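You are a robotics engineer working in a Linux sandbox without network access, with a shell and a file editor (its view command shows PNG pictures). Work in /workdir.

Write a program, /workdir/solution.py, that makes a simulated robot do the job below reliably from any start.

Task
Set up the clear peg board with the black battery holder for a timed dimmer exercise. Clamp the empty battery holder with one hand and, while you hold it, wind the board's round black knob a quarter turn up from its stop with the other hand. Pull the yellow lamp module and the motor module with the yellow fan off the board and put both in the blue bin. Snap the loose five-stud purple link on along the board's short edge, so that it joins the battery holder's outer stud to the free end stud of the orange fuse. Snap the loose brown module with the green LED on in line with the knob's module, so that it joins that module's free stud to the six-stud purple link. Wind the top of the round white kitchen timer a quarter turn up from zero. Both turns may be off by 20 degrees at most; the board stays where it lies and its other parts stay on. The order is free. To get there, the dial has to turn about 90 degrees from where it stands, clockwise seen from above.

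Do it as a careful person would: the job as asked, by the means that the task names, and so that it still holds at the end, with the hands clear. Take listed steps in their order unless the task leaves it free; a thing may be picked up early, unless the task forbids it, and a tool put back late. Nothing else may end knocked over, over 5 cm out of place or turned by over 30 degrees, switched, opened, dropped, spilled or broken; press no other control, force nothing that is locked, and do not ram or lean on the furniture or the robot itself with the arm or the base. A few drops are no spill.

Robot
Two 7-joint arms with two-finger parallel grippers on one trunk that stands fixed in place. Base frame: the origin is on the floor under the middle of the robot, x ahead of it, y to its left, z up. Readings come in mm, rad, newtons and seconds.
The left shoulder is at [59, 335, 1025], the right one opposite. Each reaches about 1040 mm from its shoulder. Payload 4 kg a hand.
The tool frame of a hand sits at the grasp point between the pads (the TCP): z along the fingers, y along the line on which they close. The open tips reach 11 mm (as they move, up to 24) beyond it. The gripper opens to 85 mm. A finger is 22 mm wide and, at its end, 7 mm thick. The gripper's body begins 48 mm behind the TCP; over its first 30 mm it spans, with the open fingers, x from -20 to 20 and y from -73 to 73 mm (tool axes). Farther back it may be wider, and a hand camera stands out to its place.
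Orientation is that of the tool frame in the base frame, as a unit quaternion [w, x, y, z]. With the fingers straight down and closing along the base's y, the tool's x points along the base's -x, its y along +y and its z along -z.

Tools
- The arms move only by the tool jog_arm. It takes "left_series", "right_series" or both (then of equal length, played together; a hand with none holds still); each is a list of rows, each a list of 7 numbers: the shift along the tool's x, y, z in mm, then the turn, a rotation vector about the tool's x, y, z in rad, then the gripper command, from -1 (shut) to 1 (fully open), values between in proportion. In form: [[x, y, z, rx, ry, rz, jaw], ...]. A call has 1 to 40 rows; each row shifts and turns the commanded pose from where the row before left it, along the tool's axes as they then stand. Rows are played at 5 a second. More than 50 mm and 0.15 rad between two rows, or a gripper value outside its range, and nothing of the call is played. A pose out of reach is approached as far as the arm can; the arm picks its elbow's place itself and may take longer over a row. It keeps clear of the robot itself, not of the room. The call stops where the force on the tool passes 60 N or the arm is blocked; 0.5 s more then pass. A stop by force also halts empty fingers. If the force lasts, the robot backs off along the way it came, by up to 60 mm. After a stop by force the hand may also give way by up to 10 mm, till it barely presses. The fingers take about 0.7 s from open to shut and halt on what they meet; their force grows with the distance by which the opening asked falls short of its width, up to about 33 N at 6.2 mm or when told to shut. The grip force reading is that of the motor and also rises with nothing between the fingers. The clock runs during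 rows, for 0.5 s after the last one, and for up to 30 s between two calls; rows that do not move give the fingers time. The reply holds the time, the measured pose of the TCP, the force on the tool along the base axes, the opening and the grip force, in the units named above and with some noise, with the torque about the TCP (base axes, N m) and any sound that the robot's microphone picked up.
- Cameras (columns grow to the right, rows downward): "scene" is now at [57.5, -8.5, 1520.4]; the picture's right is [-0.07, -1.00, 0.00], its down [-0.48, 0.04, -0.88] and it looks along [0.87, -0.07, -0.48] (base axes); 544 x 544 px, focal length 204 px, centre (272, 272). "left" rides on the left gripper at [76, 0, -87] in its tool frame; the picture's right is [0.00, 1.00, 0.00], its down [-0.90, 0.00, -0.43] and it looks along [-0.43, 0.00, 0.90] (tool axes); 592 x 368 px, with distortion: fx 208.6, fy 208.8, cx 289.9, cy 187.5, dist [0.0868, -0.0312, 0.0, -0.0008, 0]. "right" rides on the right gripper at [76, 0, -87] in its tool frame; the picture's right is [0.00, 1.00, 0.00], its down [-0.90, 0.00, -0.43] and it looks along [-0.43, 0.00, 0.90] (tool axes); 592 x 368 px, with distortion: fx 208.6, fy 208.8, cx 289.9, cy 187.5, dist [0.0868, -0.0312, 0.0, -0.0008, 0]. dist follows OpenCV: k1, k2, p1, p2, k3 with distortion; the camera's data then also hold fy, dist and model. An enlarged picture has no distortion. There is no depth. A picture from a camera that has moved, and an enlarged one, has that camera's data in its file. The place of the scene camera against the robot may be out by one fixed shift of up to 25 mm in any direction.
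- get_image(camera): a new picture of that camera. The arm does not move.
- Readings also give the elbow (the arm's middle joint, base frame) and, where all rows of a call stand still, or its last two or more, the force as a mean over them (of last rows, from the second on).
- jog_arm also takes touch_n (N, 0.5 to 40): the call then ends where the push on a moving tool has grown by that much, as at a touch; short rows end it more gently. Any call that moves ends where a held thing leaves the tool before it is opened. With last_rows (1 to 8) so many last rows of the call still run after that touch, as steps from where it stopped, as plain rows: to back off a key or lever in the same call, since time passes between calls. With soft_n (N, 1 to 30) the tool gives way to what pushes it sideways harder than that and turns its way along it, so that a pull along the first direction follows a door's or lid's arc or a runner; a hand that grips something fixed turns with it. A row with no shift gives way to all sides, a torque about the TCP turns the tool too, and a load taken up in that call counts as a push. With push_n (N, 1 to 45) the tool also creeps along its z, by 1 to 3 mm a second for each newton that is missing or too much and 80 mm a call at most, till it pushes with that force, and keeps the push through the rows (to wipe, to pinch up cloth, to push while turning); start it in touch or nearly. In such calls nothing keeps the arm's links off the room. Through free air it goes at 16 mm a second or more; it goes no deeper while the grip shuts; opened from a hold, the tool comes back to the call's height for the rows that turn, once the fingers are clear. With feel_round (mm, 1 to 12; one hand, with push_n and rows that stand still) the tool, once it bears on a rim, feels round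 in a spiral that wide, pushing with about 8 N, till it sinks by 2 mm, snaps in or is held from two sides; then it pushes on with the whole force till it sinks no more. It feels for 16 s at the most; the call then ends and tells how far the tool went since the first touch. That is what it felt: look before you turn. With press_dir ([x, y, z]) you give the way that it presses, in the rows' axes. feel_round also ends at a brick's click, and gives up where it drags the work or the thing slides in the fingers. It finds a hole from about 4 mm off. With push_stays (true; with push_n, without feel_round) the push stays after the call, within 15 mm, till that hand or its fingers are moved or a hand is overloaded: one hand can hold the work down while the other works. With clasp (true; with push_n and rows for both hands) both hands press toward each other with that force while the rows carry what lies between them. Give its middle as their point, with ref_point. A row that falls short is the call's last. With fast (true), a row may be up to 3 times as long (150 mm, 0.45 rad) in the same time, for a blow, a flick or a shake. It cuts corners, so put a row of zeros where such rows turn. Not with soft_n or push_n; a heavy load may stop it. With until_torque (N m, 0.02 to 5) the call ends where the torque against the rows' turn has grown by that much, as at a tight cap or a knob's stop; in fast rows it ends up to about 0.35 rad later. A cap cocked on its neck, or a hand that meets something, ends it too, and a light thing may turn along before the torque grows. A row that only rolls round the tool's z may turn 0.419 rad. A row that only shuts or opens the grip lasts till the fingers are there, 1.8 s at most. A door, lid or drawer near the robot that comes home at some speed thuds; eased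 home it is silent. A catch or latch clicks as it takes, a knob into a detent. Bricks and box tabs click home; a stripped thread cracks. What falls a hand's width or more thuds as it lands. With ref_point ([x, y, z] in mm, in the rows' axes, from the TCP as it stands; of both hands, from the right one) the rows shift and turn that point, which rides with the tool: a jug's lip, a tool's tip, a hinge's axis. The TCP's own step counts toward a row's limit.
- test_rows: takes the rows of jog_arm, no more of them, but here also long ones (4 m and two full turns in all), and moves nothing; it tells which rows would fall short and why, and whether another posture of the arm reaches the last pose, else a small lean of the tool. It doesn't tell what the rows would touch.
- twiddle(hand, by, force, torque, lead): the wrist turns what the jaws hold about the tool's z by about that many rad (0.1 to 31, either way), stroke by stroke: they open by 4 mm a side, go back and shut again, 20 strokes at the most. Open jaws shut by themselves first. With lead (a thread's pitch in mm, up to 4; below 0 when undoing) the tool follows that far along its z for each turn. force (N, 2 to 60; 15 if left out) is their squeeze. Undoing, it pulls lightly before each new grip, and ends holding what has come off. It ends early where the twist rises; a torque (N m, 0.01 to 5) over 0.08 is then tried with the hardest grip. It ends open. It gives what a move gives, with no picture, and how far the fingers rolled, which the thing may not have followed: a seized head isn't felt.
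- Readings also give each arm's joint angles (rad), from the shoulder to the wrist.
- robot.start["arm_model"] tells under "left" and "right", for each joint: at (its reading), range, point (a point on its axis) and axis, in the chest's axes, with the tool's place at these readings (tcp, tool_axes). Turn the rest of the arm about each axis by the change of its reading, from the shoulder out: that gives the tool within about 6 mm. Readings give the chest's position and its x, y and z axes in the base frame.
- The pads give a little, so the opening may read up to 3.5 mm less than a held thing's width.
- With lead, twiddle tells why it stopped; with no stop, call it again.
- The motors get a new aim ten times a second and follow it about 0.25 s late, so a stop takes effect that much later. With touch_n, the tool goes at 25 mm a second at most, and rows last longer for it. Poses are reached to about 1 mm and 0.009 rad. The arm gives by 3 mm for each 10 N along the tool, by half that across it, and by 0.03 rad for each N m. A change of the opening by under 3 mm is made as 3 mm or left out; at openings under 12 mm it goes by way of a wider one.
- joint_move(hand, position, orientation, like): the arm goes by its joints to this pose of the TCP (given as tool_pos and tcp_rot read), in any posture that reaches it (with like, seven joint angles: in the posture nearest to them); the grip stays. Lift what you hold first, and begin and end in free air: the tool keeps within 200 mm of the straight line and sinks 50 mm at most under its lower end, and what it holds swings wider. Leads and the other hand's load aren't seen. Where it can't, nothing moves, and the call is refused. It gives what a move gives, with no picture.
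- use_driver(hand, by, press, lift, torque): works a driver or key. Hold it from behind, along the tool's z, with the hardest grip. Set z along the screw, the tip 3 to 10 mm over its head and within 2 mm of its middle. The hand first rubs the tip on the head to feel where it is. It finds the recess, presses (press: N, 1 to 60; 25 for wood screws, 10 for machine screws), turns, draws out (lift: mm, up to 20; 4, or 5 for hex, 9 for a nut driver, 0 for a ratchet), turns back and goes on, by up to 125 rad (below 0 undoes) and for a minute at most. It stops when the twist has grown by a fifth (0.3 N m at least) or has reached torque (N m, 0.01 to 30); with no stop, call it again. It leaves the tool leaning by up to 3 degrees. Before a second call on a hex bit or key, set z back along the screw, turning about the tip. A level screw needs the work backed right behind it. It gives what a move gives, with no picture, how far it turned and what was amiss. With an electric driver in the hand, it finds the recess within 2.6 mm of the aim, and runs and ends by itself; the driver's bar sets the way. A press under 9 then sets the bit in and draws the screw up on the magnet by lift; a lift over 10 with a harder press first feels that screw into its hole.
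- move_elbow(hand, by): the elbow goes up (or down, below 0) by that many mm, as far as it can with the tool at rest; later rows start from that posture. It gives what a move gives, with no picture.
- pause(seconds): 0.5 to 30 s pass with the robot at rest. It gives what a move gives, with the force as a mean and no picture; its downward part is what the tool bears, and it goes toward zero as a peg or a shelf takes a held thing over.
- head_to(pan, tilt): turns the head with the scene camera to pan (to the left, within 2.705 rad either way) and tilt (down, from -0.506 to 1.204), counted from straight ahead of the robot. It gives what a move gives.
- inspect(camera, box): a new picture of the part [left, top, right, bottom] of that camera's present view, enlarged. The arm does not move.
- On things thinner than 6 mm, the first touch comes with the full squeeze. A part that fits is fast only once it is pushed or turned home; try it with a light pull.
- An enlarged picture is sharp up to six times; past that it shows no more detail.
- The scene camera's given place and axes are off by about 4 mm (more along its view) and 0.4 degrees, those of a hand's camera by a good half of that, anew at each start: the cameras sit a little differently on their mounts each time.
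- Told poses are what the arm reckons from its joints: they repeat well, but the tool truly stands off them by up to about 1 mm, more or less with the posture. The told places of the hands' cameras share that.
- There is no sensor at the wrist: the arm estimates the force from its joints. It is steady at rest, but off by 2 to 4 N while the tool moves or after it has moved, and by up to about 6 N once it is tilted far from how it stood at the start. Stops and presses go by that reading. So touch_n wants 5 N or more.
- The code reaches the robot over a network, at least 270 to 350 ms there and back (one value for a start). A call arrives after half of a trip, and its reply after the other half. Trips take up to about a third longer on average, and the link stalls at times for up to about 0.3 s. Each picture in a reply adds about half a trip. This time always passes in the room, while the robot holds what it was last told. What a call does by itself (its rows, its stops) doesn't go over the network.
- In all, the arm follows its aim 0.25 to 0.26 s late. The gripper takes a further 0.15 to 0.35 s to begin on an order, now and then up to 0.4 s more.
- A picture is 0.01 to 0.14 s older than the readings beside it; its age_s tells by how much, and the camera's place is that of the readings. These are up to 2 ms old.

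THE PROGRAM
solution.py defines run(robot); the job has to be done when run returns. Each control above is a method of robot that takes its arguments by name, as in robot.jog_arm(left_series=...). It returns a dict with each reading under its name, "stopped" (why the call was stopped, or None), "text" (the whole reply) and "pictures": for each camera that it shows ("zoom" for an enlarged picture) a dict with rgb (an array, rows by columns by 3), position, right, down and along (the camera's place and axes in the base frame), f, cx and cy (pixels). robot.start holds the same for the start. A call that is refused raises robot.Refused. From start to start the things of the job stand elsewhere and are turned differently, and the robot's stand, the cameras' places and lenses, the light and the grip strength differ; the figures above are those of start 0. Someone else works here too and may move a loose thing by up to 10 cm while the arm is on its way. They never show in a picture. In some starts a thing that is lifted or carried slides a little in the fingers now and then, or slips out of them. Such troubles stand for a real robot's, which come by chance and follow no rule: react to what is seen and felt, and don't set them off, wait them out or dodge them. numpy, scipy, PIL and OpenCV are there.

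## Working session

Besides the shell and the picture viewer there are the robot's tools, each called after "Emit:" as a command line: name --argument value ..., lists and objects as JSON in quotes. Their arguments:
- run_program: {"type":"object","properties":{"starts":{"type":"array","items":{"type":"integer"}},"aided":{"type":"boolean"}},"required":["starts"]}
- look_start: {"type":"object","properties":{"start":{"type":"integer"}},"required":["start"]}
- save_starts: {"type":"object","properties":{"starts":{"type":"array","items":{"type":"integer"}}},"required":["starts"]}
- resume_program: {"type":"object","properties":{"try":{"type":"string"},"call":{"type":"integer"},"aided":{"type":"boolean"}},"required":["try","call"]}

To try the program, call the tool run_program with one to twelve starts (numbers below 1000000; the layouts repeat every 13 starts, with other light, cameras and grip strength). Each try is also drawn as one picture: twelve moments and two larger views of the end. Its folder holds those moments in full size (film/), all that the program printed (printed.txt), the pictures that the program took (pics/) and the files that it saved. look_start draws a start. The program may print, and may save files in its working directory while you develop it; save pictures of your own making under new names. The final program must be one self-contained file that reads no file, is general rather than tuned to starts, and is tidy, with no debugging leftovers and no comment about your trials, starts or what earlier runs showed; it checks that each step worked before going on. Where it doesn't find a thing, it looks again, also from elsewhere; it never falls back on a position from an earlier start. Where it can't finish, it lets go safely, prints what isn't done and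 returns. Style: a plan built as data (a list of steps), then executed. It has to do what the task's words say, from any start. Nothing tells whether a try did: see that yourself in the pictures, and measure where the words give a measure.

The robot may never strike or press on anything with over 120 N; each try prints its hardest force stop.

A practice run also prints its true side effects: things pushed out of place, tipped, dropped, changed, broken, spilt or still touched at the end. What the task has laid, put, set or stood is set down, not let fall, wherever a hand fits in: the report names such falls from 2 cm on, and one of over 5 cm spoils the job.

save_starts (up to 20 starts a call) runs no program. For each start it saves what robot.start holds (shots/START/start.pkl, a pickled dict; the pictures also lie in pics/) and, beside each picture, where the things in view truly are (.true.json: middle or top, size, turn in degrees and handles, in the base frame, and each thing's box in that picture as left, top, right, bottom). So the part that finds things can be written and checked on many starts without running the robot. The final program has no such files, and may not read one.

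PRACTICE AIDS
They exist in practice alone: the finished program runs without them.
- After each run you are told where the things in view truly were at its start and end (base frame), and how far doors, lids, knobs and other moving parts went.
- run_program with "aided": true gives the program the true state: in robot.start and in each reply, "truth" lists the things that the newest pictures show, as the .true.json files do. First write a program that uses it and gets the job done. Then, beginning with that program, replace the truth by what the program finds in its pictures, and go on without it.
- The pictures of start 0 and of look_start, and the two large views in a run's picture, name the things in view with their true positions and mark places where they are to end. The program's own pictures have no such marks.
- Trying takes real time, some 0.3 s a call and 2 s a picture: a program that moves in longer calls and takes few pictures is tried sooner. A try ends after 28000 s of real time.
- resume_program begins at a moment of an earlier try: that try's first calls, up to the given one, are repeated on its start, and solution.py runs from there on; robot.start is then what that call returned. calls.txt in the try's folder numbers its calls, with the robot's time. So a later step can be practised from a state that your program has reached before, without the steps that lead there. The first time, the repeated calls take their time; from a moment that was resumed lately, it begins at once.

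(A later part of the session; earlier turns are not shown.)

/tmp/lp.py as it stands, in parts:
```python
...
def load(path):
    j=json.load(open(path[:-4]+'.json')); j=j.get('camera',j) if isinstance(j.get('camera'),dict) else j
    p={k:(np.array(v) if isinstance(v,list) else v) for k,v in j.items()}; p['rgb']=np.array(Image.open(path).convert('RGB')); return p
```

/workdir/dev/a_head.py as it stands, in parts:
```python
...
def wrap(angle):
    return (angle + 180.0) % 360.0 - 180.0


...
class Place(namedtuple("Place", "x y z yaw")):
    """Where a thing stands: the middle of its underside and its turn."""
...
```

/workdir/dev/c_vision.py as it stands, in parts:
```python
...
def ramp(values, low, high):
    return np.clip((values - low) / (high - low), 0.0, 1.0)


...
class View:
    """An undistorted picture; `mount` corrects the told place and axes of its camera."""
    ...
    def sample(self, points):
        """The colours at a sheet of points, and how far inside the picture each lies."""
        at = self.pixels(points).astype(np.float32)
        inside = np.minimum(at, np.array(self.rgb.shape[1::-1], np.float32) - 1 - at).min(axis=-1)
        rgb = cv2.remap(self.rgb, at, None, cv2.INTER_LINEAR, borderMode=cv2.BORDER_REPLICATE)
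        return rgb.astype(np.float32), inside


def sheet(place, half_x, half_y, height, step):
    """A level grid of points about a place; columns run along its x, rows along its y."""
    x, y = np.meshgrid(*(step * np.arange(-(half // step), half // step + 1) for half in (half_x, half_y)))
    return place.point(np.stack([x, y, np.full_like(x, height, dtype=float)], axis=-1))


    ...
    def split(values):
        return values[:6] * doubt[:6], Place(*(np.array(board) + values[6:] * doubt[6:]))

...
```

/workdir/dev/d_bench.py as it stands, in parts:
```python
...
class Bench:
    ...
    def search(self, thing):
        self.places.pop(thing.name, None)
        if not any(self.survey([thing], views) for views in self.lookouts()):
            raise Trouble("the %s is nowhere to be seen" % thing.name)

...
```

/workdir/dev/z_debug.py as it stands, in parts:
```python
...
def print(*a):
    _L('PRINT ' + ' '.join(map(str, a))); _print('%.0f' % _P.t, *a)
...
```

```bash
cd /workdir/runs; for s in 28 30 31 33; do echo "--- $s"; grep -E "EXP|PRINT|heard|==" 049_start$s/log.txt | cut -c1-210; done
```

```text
--- 28
  0   0.0 == find the things 
 10  13.8 == calibrate the left hand 
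 19  47.2 == calibrate the right hand 
 29  78.2 == t3 
 40 107.5   jog l n=7  p=[476.3  40.8 946.9] F=[0.  0.9 0.6] w=27.9 g=0 q7=1.74  ['heard: pop']
 55 129.5 EXP t3 - errs [1.8, 3.4, 2.2] moved [0.2 0.2 0. ] elbow 56 turned 52/90
 59 142.2 == t5 {'pop': 1}
 67 160.9   jog r n=7 {'push_n': 18} p=[631.4 -10.4 935.7] F=[-3.5 -0.8 18.8] w=0.0 g=31 q7=-0.24  ['heard: snap']
 76 186.7   jog r n=2  p=[637.1 -39.3 936.6] F=[ 0.3 -2.   0.6] w=59.1 g=19 q7=1.48  ['heard: pop']
 80 198.7 PRINT t5: holder loose
 89 219.5   jog r n=7 {'push_n': 24} p=[630.8 -10.8 935.5] F=[-3.3 -2.9 24.2] w=0.0 g=32 q7=-0.25  ['heard: snap']
111 265.4   jog l n=12 {'push_n': 5.0} p=[475.7  40.3 955.4] F=[2.3 1.1 5.5] w=0.0 g=31 q7=2.36  ['heard: pop']
116 271.6 EXP t5 R errs [0.6, 5.0, 5.5] moved [ 0.8  0.1 -0.1] elbow 57 turned 82/90
120 284.2 == tj {'pop': 1}
149 344.1   jog r n=7 {'push_n': 24} p=[444.3  63.4 945.2] F=[-4.6 -4.1 23.7] w=0.0 g=30 q7=-0.56  ['heard: snap']
175 398.6 EXP tj - errs [2.3, 2.8] moved [ 0.1 -0.3 -0.1] elbow 3 turned 62/90
179 412.6 == light 
207 472.3 EXP light - errs [0.9, 0.9, 0.8, 0.8, 0.8, 0.7, 0.7] moved [ 0.7 -0.7  0. ] elbow 45 turned 70/64
211 486.3 == light 
232 531.2 EXP light - errs [0.2] moved [-1.1 -0.4  0.2] elbow 62 turned 76/90
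236 543.9 == t3 
262 598.5 EXP t3 - errs [0.3, 3.2, 3.6] moved [0.7 0.  0. ] elbow 48 turned 66/68
266 611.9 == t5 
287 658.0   jog l n=12 {'push_n': 5.0} p=[476.3  41.6 955.4] F=[0.9 0.8 5.4] w=0.0 g=31 q7=2.16  ['heard: pop']
292 664.2 EXP t5 R errs [1.5, 4.6, 5.4] moved [-0.2  0.3 -0.1] elbow 61 turned 80/90
296 676.9 == tj {'pop': 1}
304 695.4   jog r n=7 {'push_n': 18} p=[632.3 -11.  936.2] F=[-2.4 -4.  17.8] w=0.0 g=33 q7=-0.28  ['heard: snap']
330 750.1 EXP tj - errs [1.4, 3.1] moved [-0.2 -0.5 -0.1] elbow 4 turned 46/74
334 763.9 == tj 
359 811.2 EXP tj - errs [-0.5, 3.0] moved [ 0.2  0.4 -0.1] elbow 4 turned 62/90
363 823.6 == light 
389 877.6   jog l n=12  p=[477.8  40.6 946.6] F=[ 0.2  0.3 -0.2] w=17.1 g=4 q7=0.87  ['heard: pop']
391 879.2 EXP light R errs [1.6, 1.6, 1.6, 1.0, 1.0, 1.0, 0.7] moved [ 0.2 -0.1 -0.1] elbow 58 turned 94/88
395 893.1 == t3 {'pop': 1}
411 927.3   jog r n=9 {'touch_n': 5.0} p=[477.   41.1 955.3] F=[ 0.1 -0.3  2.3] w=0.0 g=31 q7=-0.51 9 (right hand): the force on the tool changed by as much as  ['heard: snap']
437 980.3   jog l n=1  p=[477.   40.9 958.6] F=[ 0.4 -0.7  0.6] w=27.9 g=0 q7=2.23  ['heard: pop']
439 981.7 EXP t3 - errs [1.4, 3.3, 1.0] moved [ 0.3 -0.9  0.1] elbow 59 turned 64/90
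443 994.5 == t5 {'pop': 1}
451 1013.3   jog r n=7 {'push_n': 18} p=[632.  -10.7 936.3] F=[-2.9 -4.2 17.7] w=0.0 g=31 q7=-0.28  ['heard: snap']
463 1043.2   jog l n=7  p=[476.2  41.2 946.4] F=[ 1.3  1.1 -2.4] w=27.9 g=0 q7=1.55  ['heard: pop']
478 1067.4 EXP t5 - errs [1.2, 5.8, 7.7] moved [ 0.9 -1.2 -0.2] elbow 37 turned 62/57
482 1080.6 == show {'pop': 1}
482 1080.6 == take the hands clear {'pop': 1}
483 1085.8 PRINT All steps are done.
--- 30
  0   0.0 == find the things 
 10  13.8 == calibrate the left hand 
 19  46.9 == calibrate the right hand 
 29  77.6 == t3 
 56 131.8 EXP t3 - errs [0.9, 3.0, 2.6] moved [-0.1  0.  -0.2] elbow 54 turned 82/90
 60 142.7 == t5 
 68 161.8   jog l n=2  p=[434.2 138.  937. ] F=[-0.2  0.1  2.8] w=59.6 g=19 q7=-0.83  ['heard: pop']
 72 171.6 PRINT t5: holder loose
 79 188.0   jog l n=7 {'push_n': 14} p=[414.1 116.7 936.2] F=[-4.1  1.4 14.8] w=0.0 g=33 q7=0.12  ['heard: snap']
106 242.0 EXP t5 - errs [0.6, 5.2, 5.0] moved [-0.2  0.6 -0.2] elbow 40 turned 82/75
110 253.4 == tj 
135 298.3 EXP tj - errs [-1.0, 3.1] moved [ 0.2  0.2 -0.1] elbow 2 turned 32/90
139 308.8 == light 
160 347.0 EXP light - errs [0.1] moved [-0.1 -0.2 -0.1] elbow 67 turned 92/90
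164 357.5 == light 
184 396.6   jog r n=2  p=[456.7 -38.9 945.8] F=[-0.2 -1.9  0.6] w=17.2 g=4 q7=-1.92  ['heard: pop']
187 401.7 EXP light C errs [0.5, 0.4, 0.1] moved [0.  0.5 0.1] elbow 68 turned 92/90
191 413.5 == t3 {'pop': 1}
198 429.5   jog l n=7 {'push_n': 14} p=[410.3 118.5 935.5] F=[-2.3  2.  13.8] w=0.0 g=32 q7=0.12  ['heard: snap']
225 480.0 EXP t3 - errs [1.0, 2.7, 2.7] moved [-0.3 -0.3 -0.2] elbow 75 turned 90/90
229 490.5 == t5 
250 531.7   jog r n=12 {'push_n': 5.0} p=[456.1 -37.  954.4] F=[-0.1 -1.1  4.6] w=0.0 g=32 q7=-0.50  ['heard: pop']
255 537.8 EXP t5 R errs [0.1, 4.8, 4.6] moved [ 0.   0.6 -0.2] elbow 56 turned 90/90
259 549.7 == tj {'pop': 1}
266 566.2   jog l n=7 {'push_n': 14} p=[409.5 119.3 936.1] F=[-3.4  1.1 13.2] w=0.0 g=31 q7=0.10  ['heard: snap']
292 617.4 EXP tj - errs [2.3, 3.3] moved [ 0.5 -0.1  0. ] elbow 1 turned 66/90
296 628.0 == tj 
321 675.8 EXP tj - errs [2.1, 2.2] moved [ 0.1  0.2 -0.1] elbow 3 turned 64/86
325 687.3 == light 
344 724.3   jog r n=13  p=[455.7 -36.9 946.1] F=[-0.2 -1.1 -0.7] w=17.2 g=4 q7=-1.78  ['heard: pop, pop']
346 726.0 EXP light RR errs [0.2] moved [-0.1 -0.1 -0.2] elbow 59 turned 92/90
350 736.5 == t3 {'pop': 2}
366 770.5   jog l n=9 {'touch_n': 5.0} p=[456.  -36.4 955.2] F=[0.  0.6 1.1] w=0.0 g=32 q7=-0.12 9 (left hand): the force on the tool changed by as much as w ['heard: snap']
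377 791.6   jog l n=7 {'push_n': 24} p=[459.1 -76.4 945.1] F=[-3.5  4.5 24.1] w=0.0 g=31 q7=-0.17  ['heard: snap']
404 845.1 EXP t3 - errs [-0.5, 2.8, 3.7] moved [ 0.   0.2 -0.1] elbow 50 turned 88/90
408 857.0 == t5 
429 895.7   jog r n=12 {'push_n': 5.0} p=[455.2 -37.3 954.2] F=[-1.3 -1.6  3.9] w=0.0 g=32 q7=-1.76  ['heard: pop']
434 902.0 EXP t5 R errs [0.8, 5.4, 3.9] moved [-0.1  0.2 -0.2] elbow 59 turned 90/90
438 912.6 == show {'pop': 1}
438 912.6 == take the hands clear {'pop': 1}
439 916.5 PRINT All steps are done.
--- 31
  0   0.0 == find the things 
 10  13.8 == calibrate the left hand 
 19  45.3 == calibrate the right hand 
 29  74.9 == t3 
 55 123.9 EXP t3 - errs [-0.8, 3.9, 1.4] moved [ 0.2 -0.5  0. ] elbow 56 turned 86/90
 59 134.1 == t5 
 80 175.0   jog l n=12 {'push_n': 5.0} p=[537.4 170.9 954.9] F=[0.3 2.1 3.5] w=0.0 g=28 q7=-0.91  ['heard: pop']
 81 177.0   jog l n=6  p=[536.6 169.9 974. ] F=[ 0.1  0.1 -2.6] w=0.0 g=31 q7=-0.92  ['heard: pop']
 85 181.3 EXP t5 RO errs [-0.1, 5.8, 3.5] moved [ 1.2  1.4 -0.3] elbow 40 turned 74/76
 89 192.4 == tj {'pop': 2}
119 259.7   jog l n=7 {'push_n': 24} p=[575.1 189.8 942.6] F=[ 1.8 -0.4 23.4] w=0.0 g=31 q7=1.51  ['heard: snap']
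156 336.7 EXP tj - errs [-0.1, 2.1] moved [-0.5  0.1  0. ] elbow 6 turned 38/90
160 346.8 == light 
188 398.9 EXP light - errs [1.4, 1.4, 1.3, 1.3, 1.2, 1.2, 1.3] moved [ 0.  -0.2  0. ] elbow 59 turned 88/90
192 409.0 == light 
214 452.4   jog l n=13  p=[529.7 172.6 946.3] F=[ 0.7 -0.9 -1.1] w=17.3 g=2 q7=-1.00  ['heard: pop, pop']
216 454.0 EXP light RR errs [0.7, 0.4, 0.5, 0.0] moved [-0.2 -0.8  0.5] elbow 58 turned 86/90
220 465.6 == t3 {'pop': 2}
258 546.7   jog l n=7 {'push_n': 14} p=[559.4 165.2 944.7] F=[-0.4  1.  13.2] w=0.0 g=28 q7=1.60  ['heard: snap, pop']
279 593.2   jog l n=7 {'touch_n': 5} p=[531.  168.8 954.8] F=[ 0.5 -0.8 -0.3] w=0.0 g=30 q7=-1.02 7 (left hand): the force on the tool changed by as much as w ['heard: pop']
280 595.4   jog l n=7 {'push_n': 3.0} p=[531.3 168.9 954.9] F=[ 0.9 -0.4  2.7] w=0.0 g=28 q7=-1.02  ['heard: snap']
286 604.8 EXP t3 T errs [-0.3, 2.7, 0.2] moved [ 0.3 -0.6  0.1] elbow 62 turned 82/90
290 614.9 == t5 {'pop': 1, 'snap': 1}
296 629.8   jog l n=14 {'touch_n': 8.0} p=[531.8 175.8 945.3] F=[ 1.3 -1.2  0.4] w=27.9 g=0 q7=0.35  ['heard: pop']
302 641.8 PRINT t5: holder loose
333 710.2   jog l n=5  p=[565.3 194.4 980.5] F=[ 2.2 -1.  -0.1] w=0.0 g=30 q7=1.61  ['heard: pop']
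364 778.8   jog l n=7 {'push_n': 5.0} p=[534.7 168.8 955. ] F=[0.2 0.3 4.7] w=0.0 g=28 q7=0.31  ['heard: snap']
366 784.0   jog l n=6  p=[533.8 169.3 975. ] F=[ 2.  -0.8 -2.2] w=0.0 g=30 q7=-1.10  ['heard: pop']
370 788.0 EXP t5 O errs [0.0, 4.7, 3.9] moved [0.1 0.1 0.2] elbow 49 turned -1/90
374 799.7 == tj {'pop': 1, 'snap': 1}
383 822.5 PRINT tj: the left hand met something on its way in
408 867.0 EXP tj - errs [-1.4, -0.4] moved [0.  0.2 0.1] elbow 6 turned 48/90
412 877.1 == tj {'snap': 1}
423 899.0   jog l n=7  p=[534.  175.5 947. ] F=[0.5 0.1 0.7] w=27.9 g=0 q7=-0.21  ['heard: pop']
433 918.4   jog l n=6  p=[533.8 170.6 975.8] F=[-0.2 -0.8 -2.2] w=0.0 g=30 q7=-0.79  ['heard: pop']
437 922.5 EXP tj O errs [-0.7, 2.2] moved [-0.2 -0.2  0.1] elbow 2 turned 51/71
441 933.3 == light {'pop': 2, 'snap': 1}
459 976.5   jog l n=7 {'push_n': 14} p=[535.9 173.  954.9] F=[-1.9  2.2 17.5] w=0.0 g=28 q7=1.52  ['heard: snap']
486 1034.6   jog l n=2  p=[534.5 168.6 947. ] F=[ 1.1  0.4 -0.6] w=17.3 g=4 q7=-1.10  ['heard: pop']
487 1038.0   jog l n=13  p=[534.4 169.2 946.4] F=[ 2.3  1.2 -2.1] w=17.3 g=2 q7=0.29  ['heard: pop']
489 1039.6 EXP light CR errs [0.9, 1.2, 0.7, 0.6, 0.7, 1.3, 1.3] moved [-0.1  0.6 -0.6] elbow 54 turned -1/90
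493 1049.7 == t3 {'pop': 2}
500 1066.0   jog r n=7 {'push_n': 14} p=[422.1  55.8 936.5] F=[-1.  -1.7 14.6] w=0.0 g=31 q7=0.68  ['heard: snap']
508 1086.7   jog l n=9 {'touch_n': 5.0} p=[536.6 171.7 955.2] F=[ 0.5  0.3 -0.3] w=0.0 g=28 q7=1.50 8 (left hand): the force on the tool changed by as much as w ['heard: snap']
510 1090.7   jog l n=5  p=[535.5 171.6 996.6] F=[-0.9  0.3 -2.7] w=0.0 g=30 q7=1.49  ['heard: pop']
520 1109.8   jog l n=5  p=[569.3 192.3 980.9] F=[ 0.3 -1.1 -1.7] w=0.0 g=31 q7=1.54  ['heard: pop']
526 1120.2   jog l n=9 {'touch_n': 5.0} p=[564.3 165.  945.2] F=[0.8 0.9 1.5] w=0.0 g=30 q7=1.48 8 (left hand): the force on the tool changed by as much as w ['heard: pop, snap']
548 1170.0   jog l n=7 {'touch_n': 5} p=[536.5 169.  954.9] F=[ 1.5 -0.6 -0.6] w=0.0 g=28 q7=0.24 5 (left hand): the force on the tool changed by as much as w ['heard: pop, pop']
550 1175.4   jog l n=12 {'push_n': 3.0} p=[537.  168.7 954.9] F=[0.5 0.1 3.4] w=0.0 g=28 q7=-1.17  ['heard: snap']
551 1177.4   jog l n=6  p=[536.6 168.5 975.5] F=[ 0.8  0.5 -1.7] w=0.0 g=30 q7=-1.18  ['heard: pop']
555 1181.7 EXP t3 TTO errs [-0.6, 0.7, 3.4] moved [ 0.5 -0.3  0. ] elbow 49 turned 72/90
559 1193.8 == t5 {'pop': 3, 'snap': 1}
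576 1234.7   jog l n=9 {'touch_n': 5.0} p=[537.  171.4 955.1] F=[-0.1  0.2 -2.7] w=0.0 g=28 q7=1.45 9 (left hand): the force on the tool changed by as much as w ['heard: snap']
578 1238.7   jog l n=5  p=[535.2 170.6 992.5] F=[ 1.2  0.3 -0.8] w=0.0 g=30 q7=1.45  ['heard: pop']
587 1256.1   jog l n=7 {'push_n': 24} p=[570.7 191.8 945. ] F=[-4.9  2.5 23.1] w=0.0 g=27 q7=1.49  ['heard: snap']
618 1321.5   jog l n=7 {'touch_n': 5} p=[537.7 169.6 954.9] F=[ 0.5 -0.1 -1.4] w=0.0 g=31 q7=-1.20 6 (left hand): the force on the tool changed by as much as w ['heard: pop, pop']
619 1323.7   jog l n=7 {'push_n': 5.0} p=[537.9 170.  954.9] F=[0.6 1.4 4.6] w=0.0 g=28 q7=-1.20  ['heard: pop, snap']
620 1326.9   jog l n=12 {'push_n': 5.0} p=[537.2 169.1 954.9] F=[0.7 0.5 8.2] w=0.0 g=28 q7=0.18  ['heard: pop']
625 1333.1 EXP t5 TTPR errs [-1.4, 4.6, 8.2] moved [-0.5 -0.5  0. ] elbow 52 turned 82/90
629 1343.2 == show {'pop': 4, 'snap': 1}
629 1343.2 == take the hands clear {'pop': 4, 'snap': 1}
630 1349.9 PRINT All steps are done.
--- 33
  0   0.0 == find the things 
 10  14.0 == calibrate the left hand 
 19  49.1 == calibrate the right hand 
 29  80.9 == t3 
 51 129.4   jog l n=12 {'push_n': 3.0} p=[420.  110.4 955.2] F=[ 0.7 -2.2  3.1] w=0.0 g=32 q7=-0.61  ['heard: pop']
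 56 136.0 EXP t3 R errs [-0.5, 2.9, 3.1] moved [-0.5 -0.9 -0.2] elbow 36 turned 82/90
 60 146.5 == t5 {'pop': 1}
 89 208.5   jog r n=7 {'push_n': 24} p=[394.6 141.8 945.8] F=[-3.4 -3.7 23.7] w=0.0 g=32 q7=-0.95  ['heard: snap']
111 257.2   jog l n=12 {'push_n': 5.0} p=[422.4 114.6 955.4] F=[-0.2  0.7  6.8] w=0.0 g=32 q7=-1.74  ['heard: pop']
116 263.6 EXP t5 R errs [0.4, 3.8, 6.8] moved [-0.5  0.8 -0.2] elbow 29 turned -1/72
120 275.1 == tj {'pop': 1}
149 337.5   jog r n=7 {'push_n': 24} p=[396.2 144.4 945.7] F=[-2.4 -4.3 23.4] w=0.0 g=32 q7=-0.97  ['heard: snap']
175 391.0 EXP tj R errs [1.4, 3.0] moved [-0.5 -0.4 -0.2] elbow 4 turned 48/90
179 401.5 == light {'pop': 1}
208 463.7   jog r n=7 {'push_n': 24} p=[396.9 145.1 945.2] F=[-0.2 -4.  23.9] w=0.0 g=32 q7=-0.98  ['heard: snap']
231 513.1   jog l n=13  p=[423.9 114.9 945.9] F=[ 1.6 -2.4 -1.1] w=16.8 g=3 q7=-0.49  ['heard: pop, pop, pop']
233 514.7 EXP light RRR errs [0.4, 0.4, 0.4, 0.0] moved [ 0.9  0.2 -0.1] elbow 42 turned 90/90
237 525.1 == light {'pop': 3}
245 544.1   jog r n=7 {'push_n': 18} p=[559.3  24.7 937.1] F=[ 0.2 -0.6 18.4] w=0.0 g=34 q7=-0.66  ['heard: snap']
262 579.0   jog r n=9 {'touch_n': 5.0} p=[397.2 146.1 946.2] F=[1.  1.7 0.8] w=0.0 g=34 q7=-1.00 9 (right hand): the force on the tool changed by as much as  ['heard: pop']
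304 669.7 EXP light - errs [1.0, 1.0, 1.2, 0.4, 0.4, 0.4, 1.3] moved [-0.8  0.1  0. ] elbow 44 turned 90/90
308 681.7 == t3 
334 729.3 EXP t3 - errs [1.9, 3.1, 3.0] moved [ 0.8 -0.1 -0.1] elbow 43 turned 78/90
338 739.5 == t5 
364 788.6 EXP t5 - errs [1.3, 4.8, 4.0] moved [-0.2  0.4 -0.1] elbow 39 turned -1/90
368 800.3 == tj 
393 847.8 EXP tj - errs [1.3, 3.3] moved [ 0.1 -0.1 -0.1] elbow 4 turned 60/90
397 858.4 == tj 
422 907.5 EXP tj - errs [1.2, 3.3] moved [ 0.2 -0.3 -0.1] elbow 0 turned -1/87
426 919.3 == light 
451 967.3 EXP light - errs [0.5, 0.4, 0.4, 0.3] moved [ 0.1 -0.6  0. ] elbow 43 turned 68/90
455 977.8 == t3 
481 1026.5 EXP t3 - errs [2.2, 3.9, 5.9] moved [ 0.4 -0.3  0. ] elbow 37 turned 76/90
485 1038.5 == t5 
511 1085.3 EXP t5 - errs [1.6, 4.9, 4.7] moved [-0.8  0.  -0.3] elbow 39 turned 84/90
515 1096.0 == show 
515 1096.0 == take the hands clear 
516 1100.9 PRINT All steps are done.
```

```bash
cd /workdir/runs; for s in 28 30 33; do grep -E "SIGHT|GAUGE" 049_start$s/log.txt | head -8 | cut -c1-120; done; grep -B1 -E "turned -1" 049_start3[13]/log.txt | cut -c1-150; grep -c "SIGHT_KNOB (None" 049_start*/log.txt; ls 049_start33/pics | sed -n '1,12p'; cat /tmp/lp.py
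```

```text
 39 104.4 SIGHT_KNOB (([476.35, 40.67, 930.5], 0), None)
 41 107.5 SIGHT_KNOB (([476.5, 41.12, 930.5], 0), None)
 43 110.4 SIGHT_KNOB (([476.05, 41.57, 930.5], 2), None)
 43 110.4 GAUGE_KNOB ([475.79, 40.96, 946.66], 0.3400888325625715)
 55 129.5 SIGHT_KNOB (([476.5, 40.22, 930.5], 52), None)
100 246.6 SIGHT_KNOB (([476.37, 40.24, 930.5], 52), None)
102 249.6 SIGHT_KNOB (([476.37, 40.24, 930.5], 54), None)
104 252.5 SIGHT_KNOB (([476.07, 40.69, 930.5], 54), None)
 40 106.6 SIGHT_KNOB (([458.49, -41.32, 929.3], 1), None)
 42 109.6 SIGHT_KNOB (([458.04, -41.47, 929.3], 1), None)
 44 112.6 SIGHT_KNOB (([458.19, -41.77, 929.3], 1), None)
 44 112.6 GAUGE_KNOB ([458.52, -41.69, 945.46], 0.6979979199471416)
 56 131.8 SIGHT_KNOB (([458.64, -41.17, 929.3], 83), None)
 90 214.1 SIGHT_KNOB (([457.61, -40.36, 929.3], 83), None)
 92 217.1 SIGHT_KNOB (([457.16, -40.36, 929.3], 83), None)
 94 220.1 SIGHT_KNOB (([457.31, -40.51, 929.3], 81), None)
 40 109.1 SIGHT_KNOB (([420.59, 111.45, 930.5], 0), None)
 42 112.3 SIGHT_KNOB (([419.99, 111.3, 930.5], 0), None)
 44 115.4 SIGHT_KNOB (([420.29, 111.45, 930.5], -2), None)
 44 115.4 GAUGE_KNOB ([420.36, 111.27, 946.66], -0.31038771616721306)
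 56 136.0 SIGHT_KNOB (([420.44, 111.45, 930.5], 82), None)
100 234.6 SIGHT_KNOB (([422.08, 113.51, 930.5], 80), None)
102 237.8 SIGHT_KNOB (([422.23, 113.06, 930.5], 80), None)
104 241.0 SIGHT_KNOB (([422.08, 112.91, 930.5], 82), None)
049_start31/log.txt-370 788.0 SIGHT_KNOB (None, None)
049_start31/log.txt:370 788.0 EXP t5 O errs [0.0, 4.7, 3.9] moved [0.1 0.1 0.2] elbow 49 turned -1/90
--
049_start31/log.txt-489 1039.6 SIGHT_KNOB (None, None)
049_start31/log.txt:489 1039.6 EXP light CR errs [0.9, 1.2, 0.7, 0.6, 0.7, 1.3, 1.3] moved [-0.1  0.6 -0.6] elbow 54 turned -1/90
--
049_start33/log.txt-116 263.6 SIGHT_KNOB (None, None)
049_start33/log.txt:116 263.6 EXP t5 R errs [0.4, 3.8, 6.8] moved [-0.5  0.8 -0.2] elbow 29 turned -1/72
--
049_start33/log.txt-364 788.6 SIGHT_KNOB (None, None)
049_start33/log.txt:364 788.6 EXP t5 - errs [1.3, 4.8, 4.0] moved [-0.2  0.4 -0.1] elbow 39 turned -1/90
--
049_start33/log.txt-422 907.5 SIGHT_KNOB (None, None)
049_start33/log.txt:422 907.5 EXP tj - errs [1.2, 3.3] moved [ 0.2 -0.3 -0.1] elbow 0 turned -1/87
049_start28/log.txt:0
049_start30/log.txt:0
049_start31/log.txt:5
049_start33/log.txt:7
000_left.json
000_left.png
000_right.json
000_right.png
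000_scene.json
000_scene.png
006_scene.json
006_scene.png
007_zoom.json
007_zoom.png
008_zoom.json
008_zoom.png
import sys,json,glob,builtins
from PIL import Image
for f in ('a_head','b_arm','c_vision','d_bench','e_job'): exec(open('/workdir/dev/%s.py'%f).read())
np.set_printoptions(precision=1,suppress=True,linewidth=180)
def load(path):
    j=json.load(open(path[:-4]+'.json')); j=j.get('camera',j) if isinstance(j.get('camera'),dict) else j
    p={k:(np.array(v) if isinstance(v,list) else v) for k,v in j.items()}; p['rgb']=np.array(Image.open(path).convert('RGB')); return p
```

```bash
cd /workdir/runs; grep -h "SIGHT_KNOB (None" 049_start33/log.txt 049_start31/log.txt | awk '{print $1}' | tr '\n' ' '; echo; python3 - <<'E'
import glob,cv2,numpy as np,re
ims=[]
for s in (33,31):
    ns=[int(l.split()[0]) for l in open(f'049_start{s}/log.txt') if 'SIGHT_KNOB (None' in l]
    calls=open(f'049_start{s}/calls.txt').read().splitlines()
    fs=sorted(glob.glob(f'049_start{s}/pics/*_zoom.png'))
    print(len(fs), fs[-3:], calls[:3])
    for n in ns:
        f=min(fs,key=lambda f:abs(int(f.split('/')[-1][:3])-n))
        im=cv2.imread(f); h,w=im.shape[:2]
        im=cv2.resize(im[:, (w-h)//2:(w+h)//2],(300,300)); cv2.putText(im,f'{s} {n} {f[-12:-9]}',(5,20),0,0.6,(0,255,255),2); ims.append(im)
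ims+= [np.zeros_like(ims[0])]*(-len(ims)%4)
cv2.imwrite('/tmp/k.png',np.vstack([np.hstack(ims[i:i+4]) for i in range(0,len(ims),4)]))
E
```

```text
116 364 382 422 436 438 469 356 370 424 489 541 
85 ['049_start33/pics/552_zoom.png', '049_start33/pics/554_zoom.png', '049_start33/pics/566_zoom.png'] ['1 6.2 s jog_arm', '2 12.6 s jog_arm', '3 14.0 s head_to']
96 ['049_start31/pics/670_zoom.png', '049_start31/pics/672_zoom.png', '049_start31/pics/685_zoom.png'] ['1 6.2 s jog_arm', '2 12.4 s jog_arm', '3 13.8 s head_to']
```

```bash
cd /workdir/runs; cat 049_start33/pics/552_zoom.json | head -c 600; echo; sed -n '114,118p' 049_start33/calls.txt; wc -l 049_start33/calls.txt; grep -c inspect 049_start33/calls.txt
```

```text
{"position": [479.0, 169.3, 1033.4], "right": [0.7026, -0.7116, 0.0058], "down": [-0.6451, -0.6334, 0.4275], "along": [-0.3005, -0.304, -0.904], "f": 822.8, "cx": 278.9, "cy": 45.9, "age_s": 0.117}
114 262.1 s jog_arm
115 263.6 s jog_arm
116 264.1 s inspect
117 266.3 s jog_arm
118 269.1 s jog_arm
516 049_start33/calls.txt
85
```

```bash
cd /workdir/runs; cat > /tmp/pic.py <<'E'
import glob
def pic(run,n):
    calls=[l.split() for l in open(run+'/calls.txt')]
    ins=[int(c[0]) for c in calls if c[3]=='inspect']
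    return sorted(glob.glob(run+'/pics/*_zoom.png'))[ins.index(n)]
E
python3 - <<'E'
import glob,cv2,numpy as np,re
exec(open('/tmp/pic.py').read())
ims=[]
for s in (33,31):
    ns=[int(l.split()[0]) for l in open(f'049_start{s}/log.txt') if 'SIGHT_KNOB (None' in l]
    for n in ns:
        f=pic(f'049_start{s}',n)
        im=cv2.imread(f); h,w=im.shape[:2]
        im=cv2.resize(im[:, (w-h)//2:(w+h)//2],(270,270)); cv2.putText(im,f'{s} {n} {f[-12:-9]}',(5,20),0,0.6,(0,255,255),2); ims.append(im)
ims+= [np.zeros_like(ims[0])]*(-len(ims)%4)
cv2.imwrite('/tmp/k.png',np.vstack([np.hstack(ims[i:i+4]) for i in range(0,len(ims),4)]))
E
```

```text
(no output)
```

View /tmp/k.png

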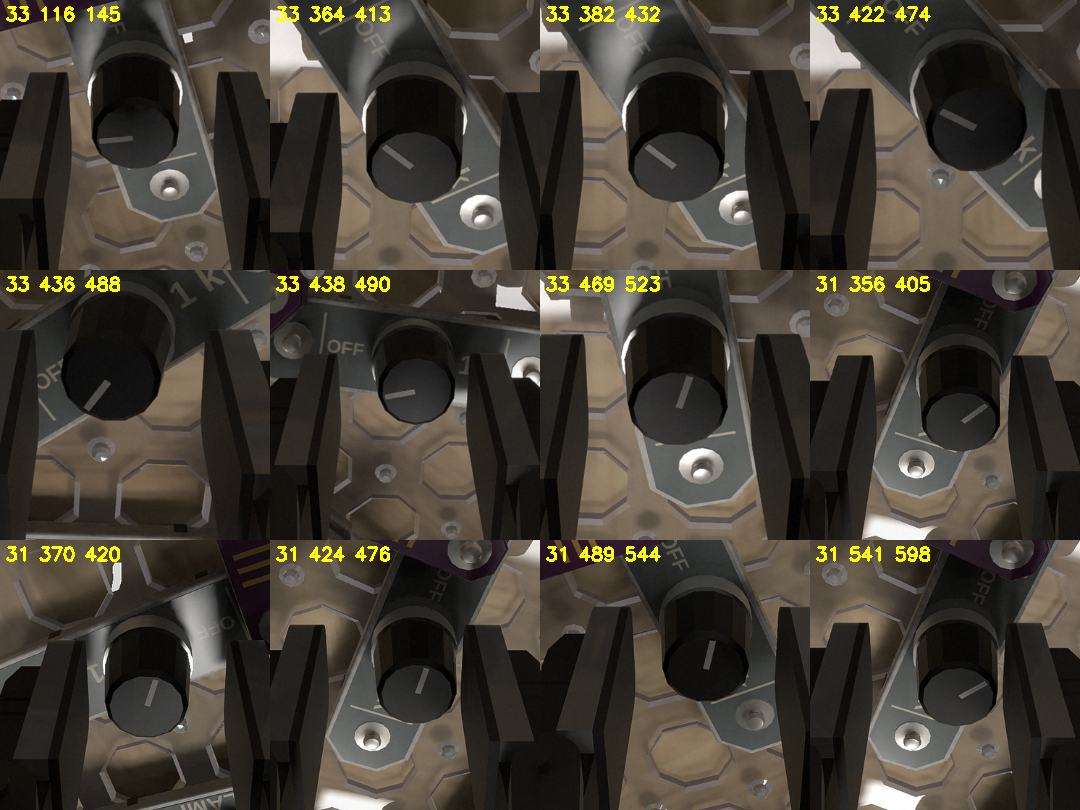

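```bash
cd /workdir/runs; cat > /tmp/k2.py <<'E'
exec(open('/tmp/lp.py').read()); exec(open('/tmp/pic.py').read())
import re
def kt(view, point, half=12.5, radius=47, hp=0):
    step=0.15
    points = sheet(Place(*point, 0.0), half, half, 0.0, step)
    grey = view.sample(points)[0].mean(axis=-1)
    if hp: grey = grey - cv2.morphologyEx(grey, cv2.MORPH_OPEN, cv2.getStructuringElement(cv2.MORPH_ELLIPSE,(hp,hp)))
    y, x = np.mgrid[-radius:radius + 1, -radius:radius + 1].astype(np.float32) * step
    disc = (np.hypot(x, y) < radius * step).astype(np.float32)
    total, squares = (cv2.matchTemplate(image, disc, cv2.TM_CCORR) for image in (grey, grey ** 2))
    spread = np.sqrt(np.maximum(squares - total ** 2 / disc.sum(), 0.0) + disc.sum())
    fits = []
    for angle in range(-180, 180, 4):
        cos, sin = math.cos(math.radians(angle)), math.sin(math.radians(angle))
        line = ramp(abs(x * cos + y * sin - 3.5), 3.3, 3.0) * ramp(abs(y * cos - x * sin), 0.8, 0.5)
        line = disc * (line - line.sum() / disc.sum())
        scores = cv2.matchTemplate(grey, line / np.linalg.norm(line), cv2.TM_CCORR) / spread
        _, likeness, _, (column, row) = cv2.minMaxLoc(scores)
        fits.append((likeness, angle, row + radius, column + radius))
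    likeness, angle, row, column = max(fits)
    opp=max(f[0] for f in fits if abs(wrap(f[1]-angle))>40)
    return '%.2f/%.2f a%4d d%s'%(likeness, opp, angle, (points[row, column]-point)[:2])
for s in (33,31):
    L=open(f'049_start{s}/log.txt').read().splitlines()
    last=None
    for l in L:
        m=re.search(r'SIGHT_KNOB \(\(\[(.*?)\]',l)
        if m: last=np.array(eval('['+m.group(1)+']'))
        if 'SIGHT_KNOB (None' in l:
            v=View(load(pic(f'049_start{s}',int(l.split()[0]))),np.zeros(6))
            print(s,l.split()[0],kt(v,last),'|',kt(v,last,16,43),'|',kt(v,last,16,47,19))
E
python3 /tmp/k2.py
```

```text
33 116 0.69/0.49 a 168 d[ 1.6 -0.6] | 0.73/0.52 a 168 d[ 1.5 -0.6] | 0.94/0.71 a 168 d[ 1.5 -0.6]
33 364 0.84/0.34 a 136 d[ 1.8 -2. ] | 0.83/0.50 a 136 d[ 1.6 -1.8] | 0.95/0.61 a 136 d[ 1.8 -2. ]
33 382 0.89/0.32 a 140 d[ 1.9 -0.8] | 0.88/0.55 a 136 d[ 1.8 -0.9] | 0.96/0.76 a 136 d[ 1.8 -0.9]
33 422 0.54/0.34 a 132 d[5.4 5.4] | 0.86/0.39 a 148 d[5.9 6.5] | 0.97/0.61 a 148 d[5.9 6.5]
33 436 0.96/0.32 a 148 d[4.1 4.3] | 0.96/0.47 a 148 d[4.1 4.3] | 0.97/0.73 a 148 d[4.1 4.3]
33 438 0.77/0.40 a 148 d[5.4 5.4] | 0.80/0.42 a 148 d[5.4 5.4] | 0.98/0.73 a 148 d[5.4 5.4]
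33 469 0.69/0.50 a  72 d[ 2.1 -0.2] | 0.71/0.63 a  76 d[ 2.4 -0.2] | 0.95/0.68 a  76 d[ 2.4 -0.2]
31 356 0.68/0.35 a -32 d[-0.3 -0.3] | 0.71/0.61 a -32 d[-0.3 -0.3] | 0.95/0.80 a -32 d[-0.3 -0.3]
31 370 0.74/0.51 a  44 d[-0.3 -1.2] | 0.77/0.58 a  44 d[-0.1 -1.1] | 0.94/0.79 a  44 d[-0.1 -1.1]
31 424 0.69/0.47 a   0 d[0.3 0.2] | 0.73/0.63 a   0 d[0.5 0.2] | 0.95/0.58 a   0 d[0.3 0.2]
31 489 0.94/0.54 a -40 d[ 2.  -2.7] | 0.95/0.89 a -40 d[ 1.8 -2.6] | 0.96/0.96 a -40 d[ 1.8 -2.6]
31 541 0.67/0.40 a -40 d[-0.1 -0.3] | 0.69/0.61 a -40 d[-0.1 -0.4] | 0.93/0.81 a -40 d[-0.1 -0.3]
```

```bash
cd /workdir/runs; sed -i 's/if hp: grey = grey - cv2/if hp: grey = grey - W*cv2/' /tmp/k2.py; python3 - <<'E'
src=open('/tmp/k2.py').read()
exec(src[:src.index('for s in (33,31)')])
for W in (0.0,0.7,0.85):
  sc=[];bad=[]
  for s in (33,31,28):
    L=open(f'049_start{s}/log.txt').read().splitlines()
    last=None
    for i,l in enumerate(L):
        m=re.search(r'SIGHT_KNOB \(\(\[(.*?)\]',l)
        if m: last=np.array(eval('['+m.group(1)+']'))
        if 'SIGHT_KNOB' in l and (not m or i%3==0):
            v=View(load(pic(f'049_start{s}',int(l.split()[0]))),np.zeros(6))
            r=kt(v,last,14,47,19); a,b=map(float,r[:9].split('/')); sc.append((a,b))
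  sc=np.array(sc); print(W,len(sc),np.sort(sc[:,0])[:6].round(2).tolist(),np.sort(sc[:,0]-sc[:,1])[:6].round(2).tolist())
E
```

```text
0.0 54 [0.67, 0.68, 0.69, 0.69, 0.69, 0.74] [0.03, 0.04, 0.1, 0.13, 0.13, 0.13]
0.7 54 [0.9, 0.91, 0.91, 0.91, 0.92, 0.92] [0.0, 0.03, 0.05, 0.06, 0.06, 0.07]
0.85 54 [0.92, 0.93, 0.93, 0.93, 0.93, 0.94] [0.0, 0.01, 0.03, 0.04, 0.05, 0.06]
```

```bash
cd /workdir/runs; ls 022_start11 022_start11/film; python3 - <<'E'
import cv2,glob,numpy as np
fs=sorted(glob.glob('022_start11/pics/*_zoom.png')); print(len(fs))
ims=[]
for f in fs[6:34]:
    im=cv2.imread(f); h,w=im.shape[:2]; o=np.zeros((190,300,3),np.uint8); s=min(300/w,190/h); im=cv2.resize(im,None,fx=s,fy=s); o[:im.shape[0],:im.shape[1]]=im[:190,:300]; cv2.putText(o,f[-12:-9],(5,20),0,0.6,(0,255,255),2); ims.append(o)
cv2.imwrite('/tmp/k.png',np.vstack([np.hstack(ims[i:i+4]) for i in range(0,len(ims),4)]))
E
```

```text
022_start11:
calls.txt
film
film.png
log.txt
pics
printed.txt
solution.py

022_start11/film:
00_0s.png
01_24s.png
02_54s.png
03_80s.png
04_116s.png
05_150s.png
06_192s.png
07_240s.png
08_310s.png
09_371s.png
10_459s.png
11_544s.png
90
```

View /tmp/k.png

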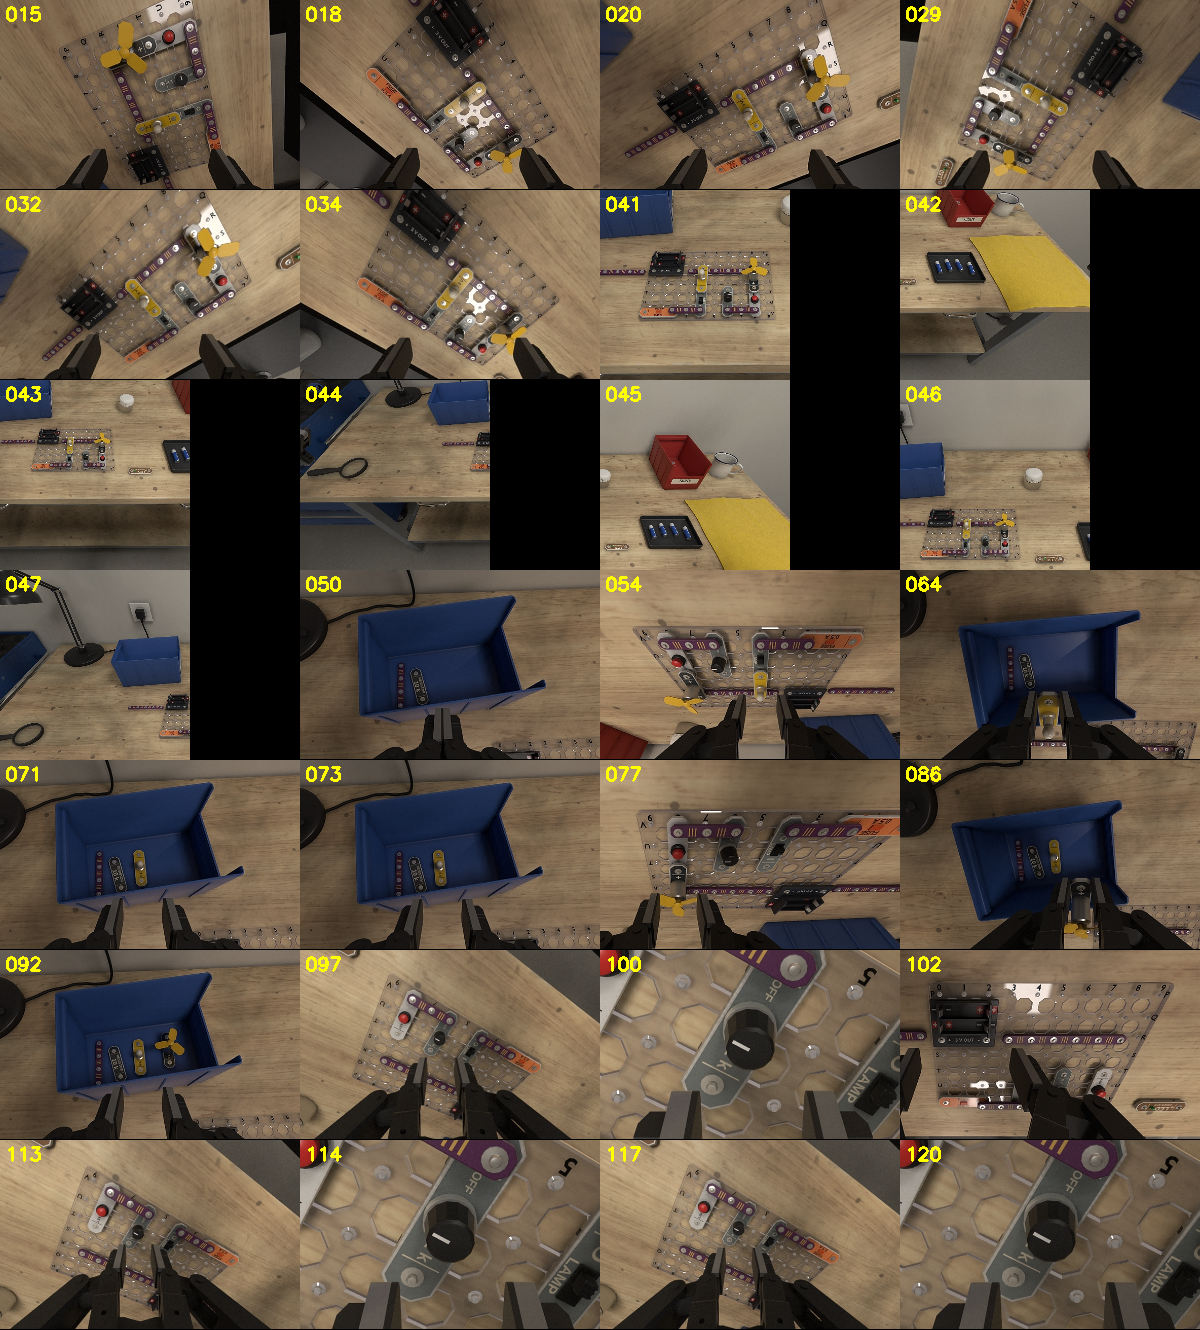

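```bash
cd /workdir/runs; python3 - <<'E'
src=open('/tmp/k2.py').read()
src=src.replace("_, likeness, _, (column, row)","scores = scores - PEN*np.hypot(*(points[radius:-radius,radius:-radius]-point)[...,:2].transpose(2,0,1)).astype(np.float32); _, likeness, _, (column, row)")
exec(src[:src.index('for s in (33,31)')])
for W,PEN in ((0.6,0),(0.6,0.02),(0.75,0.02)):
  sc=[];bad=[]
  for s in (33,31,28):
    L=open(f'049_start{s}/log.txt').read().splitlines()
    last=None
    for i,l in enumerate(L):
        m=re.search(r'SIGHT_KNOB \(\(\[(.*?)\]',l)
        if m: last=np.array(eval('['+m.group(1)+']'))
        if 'SIGHT_KNOB' in l and (not m or i%3==0) and not (s==33 and 420<int(l.split()[0])<440):
            v=View(load(pic(f'049_start{s}',int(l.split()[0]))),np.zeros(6))
            r=kt(v,last,12.5,47,19); a,b=map(float,r[:9].split('/')); sc.append((a,b))
  sc=np.array(sc); print(W,len(sc),np.sort(sc[:,0])[:6].round(2).tolist(),np.sort(sc[:,0]-sc[:,1])[:6].round(2).tolist(), sc[:,1].max())
E
```

```text
0.6 51 [0.88, 0.88, 0.88, 0.89, 0.89, 0.9] [0.01, 0.06, 0.14, 0.14, 0.15, 0.16] 0.95
0.6 51 [0.84, 0.85, 0.87, 0.87, 0.87, 0.87] [0.13, 0.18, 0.24, 0.25, 0.25, 0.25] 0.81
0.75 51 [0.87, 0.88, 0.89, 0.89, 0.89, 0.9] [0.13, 0.19, 0.19, 0.22, 0.23, 0.24] 0.81
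```

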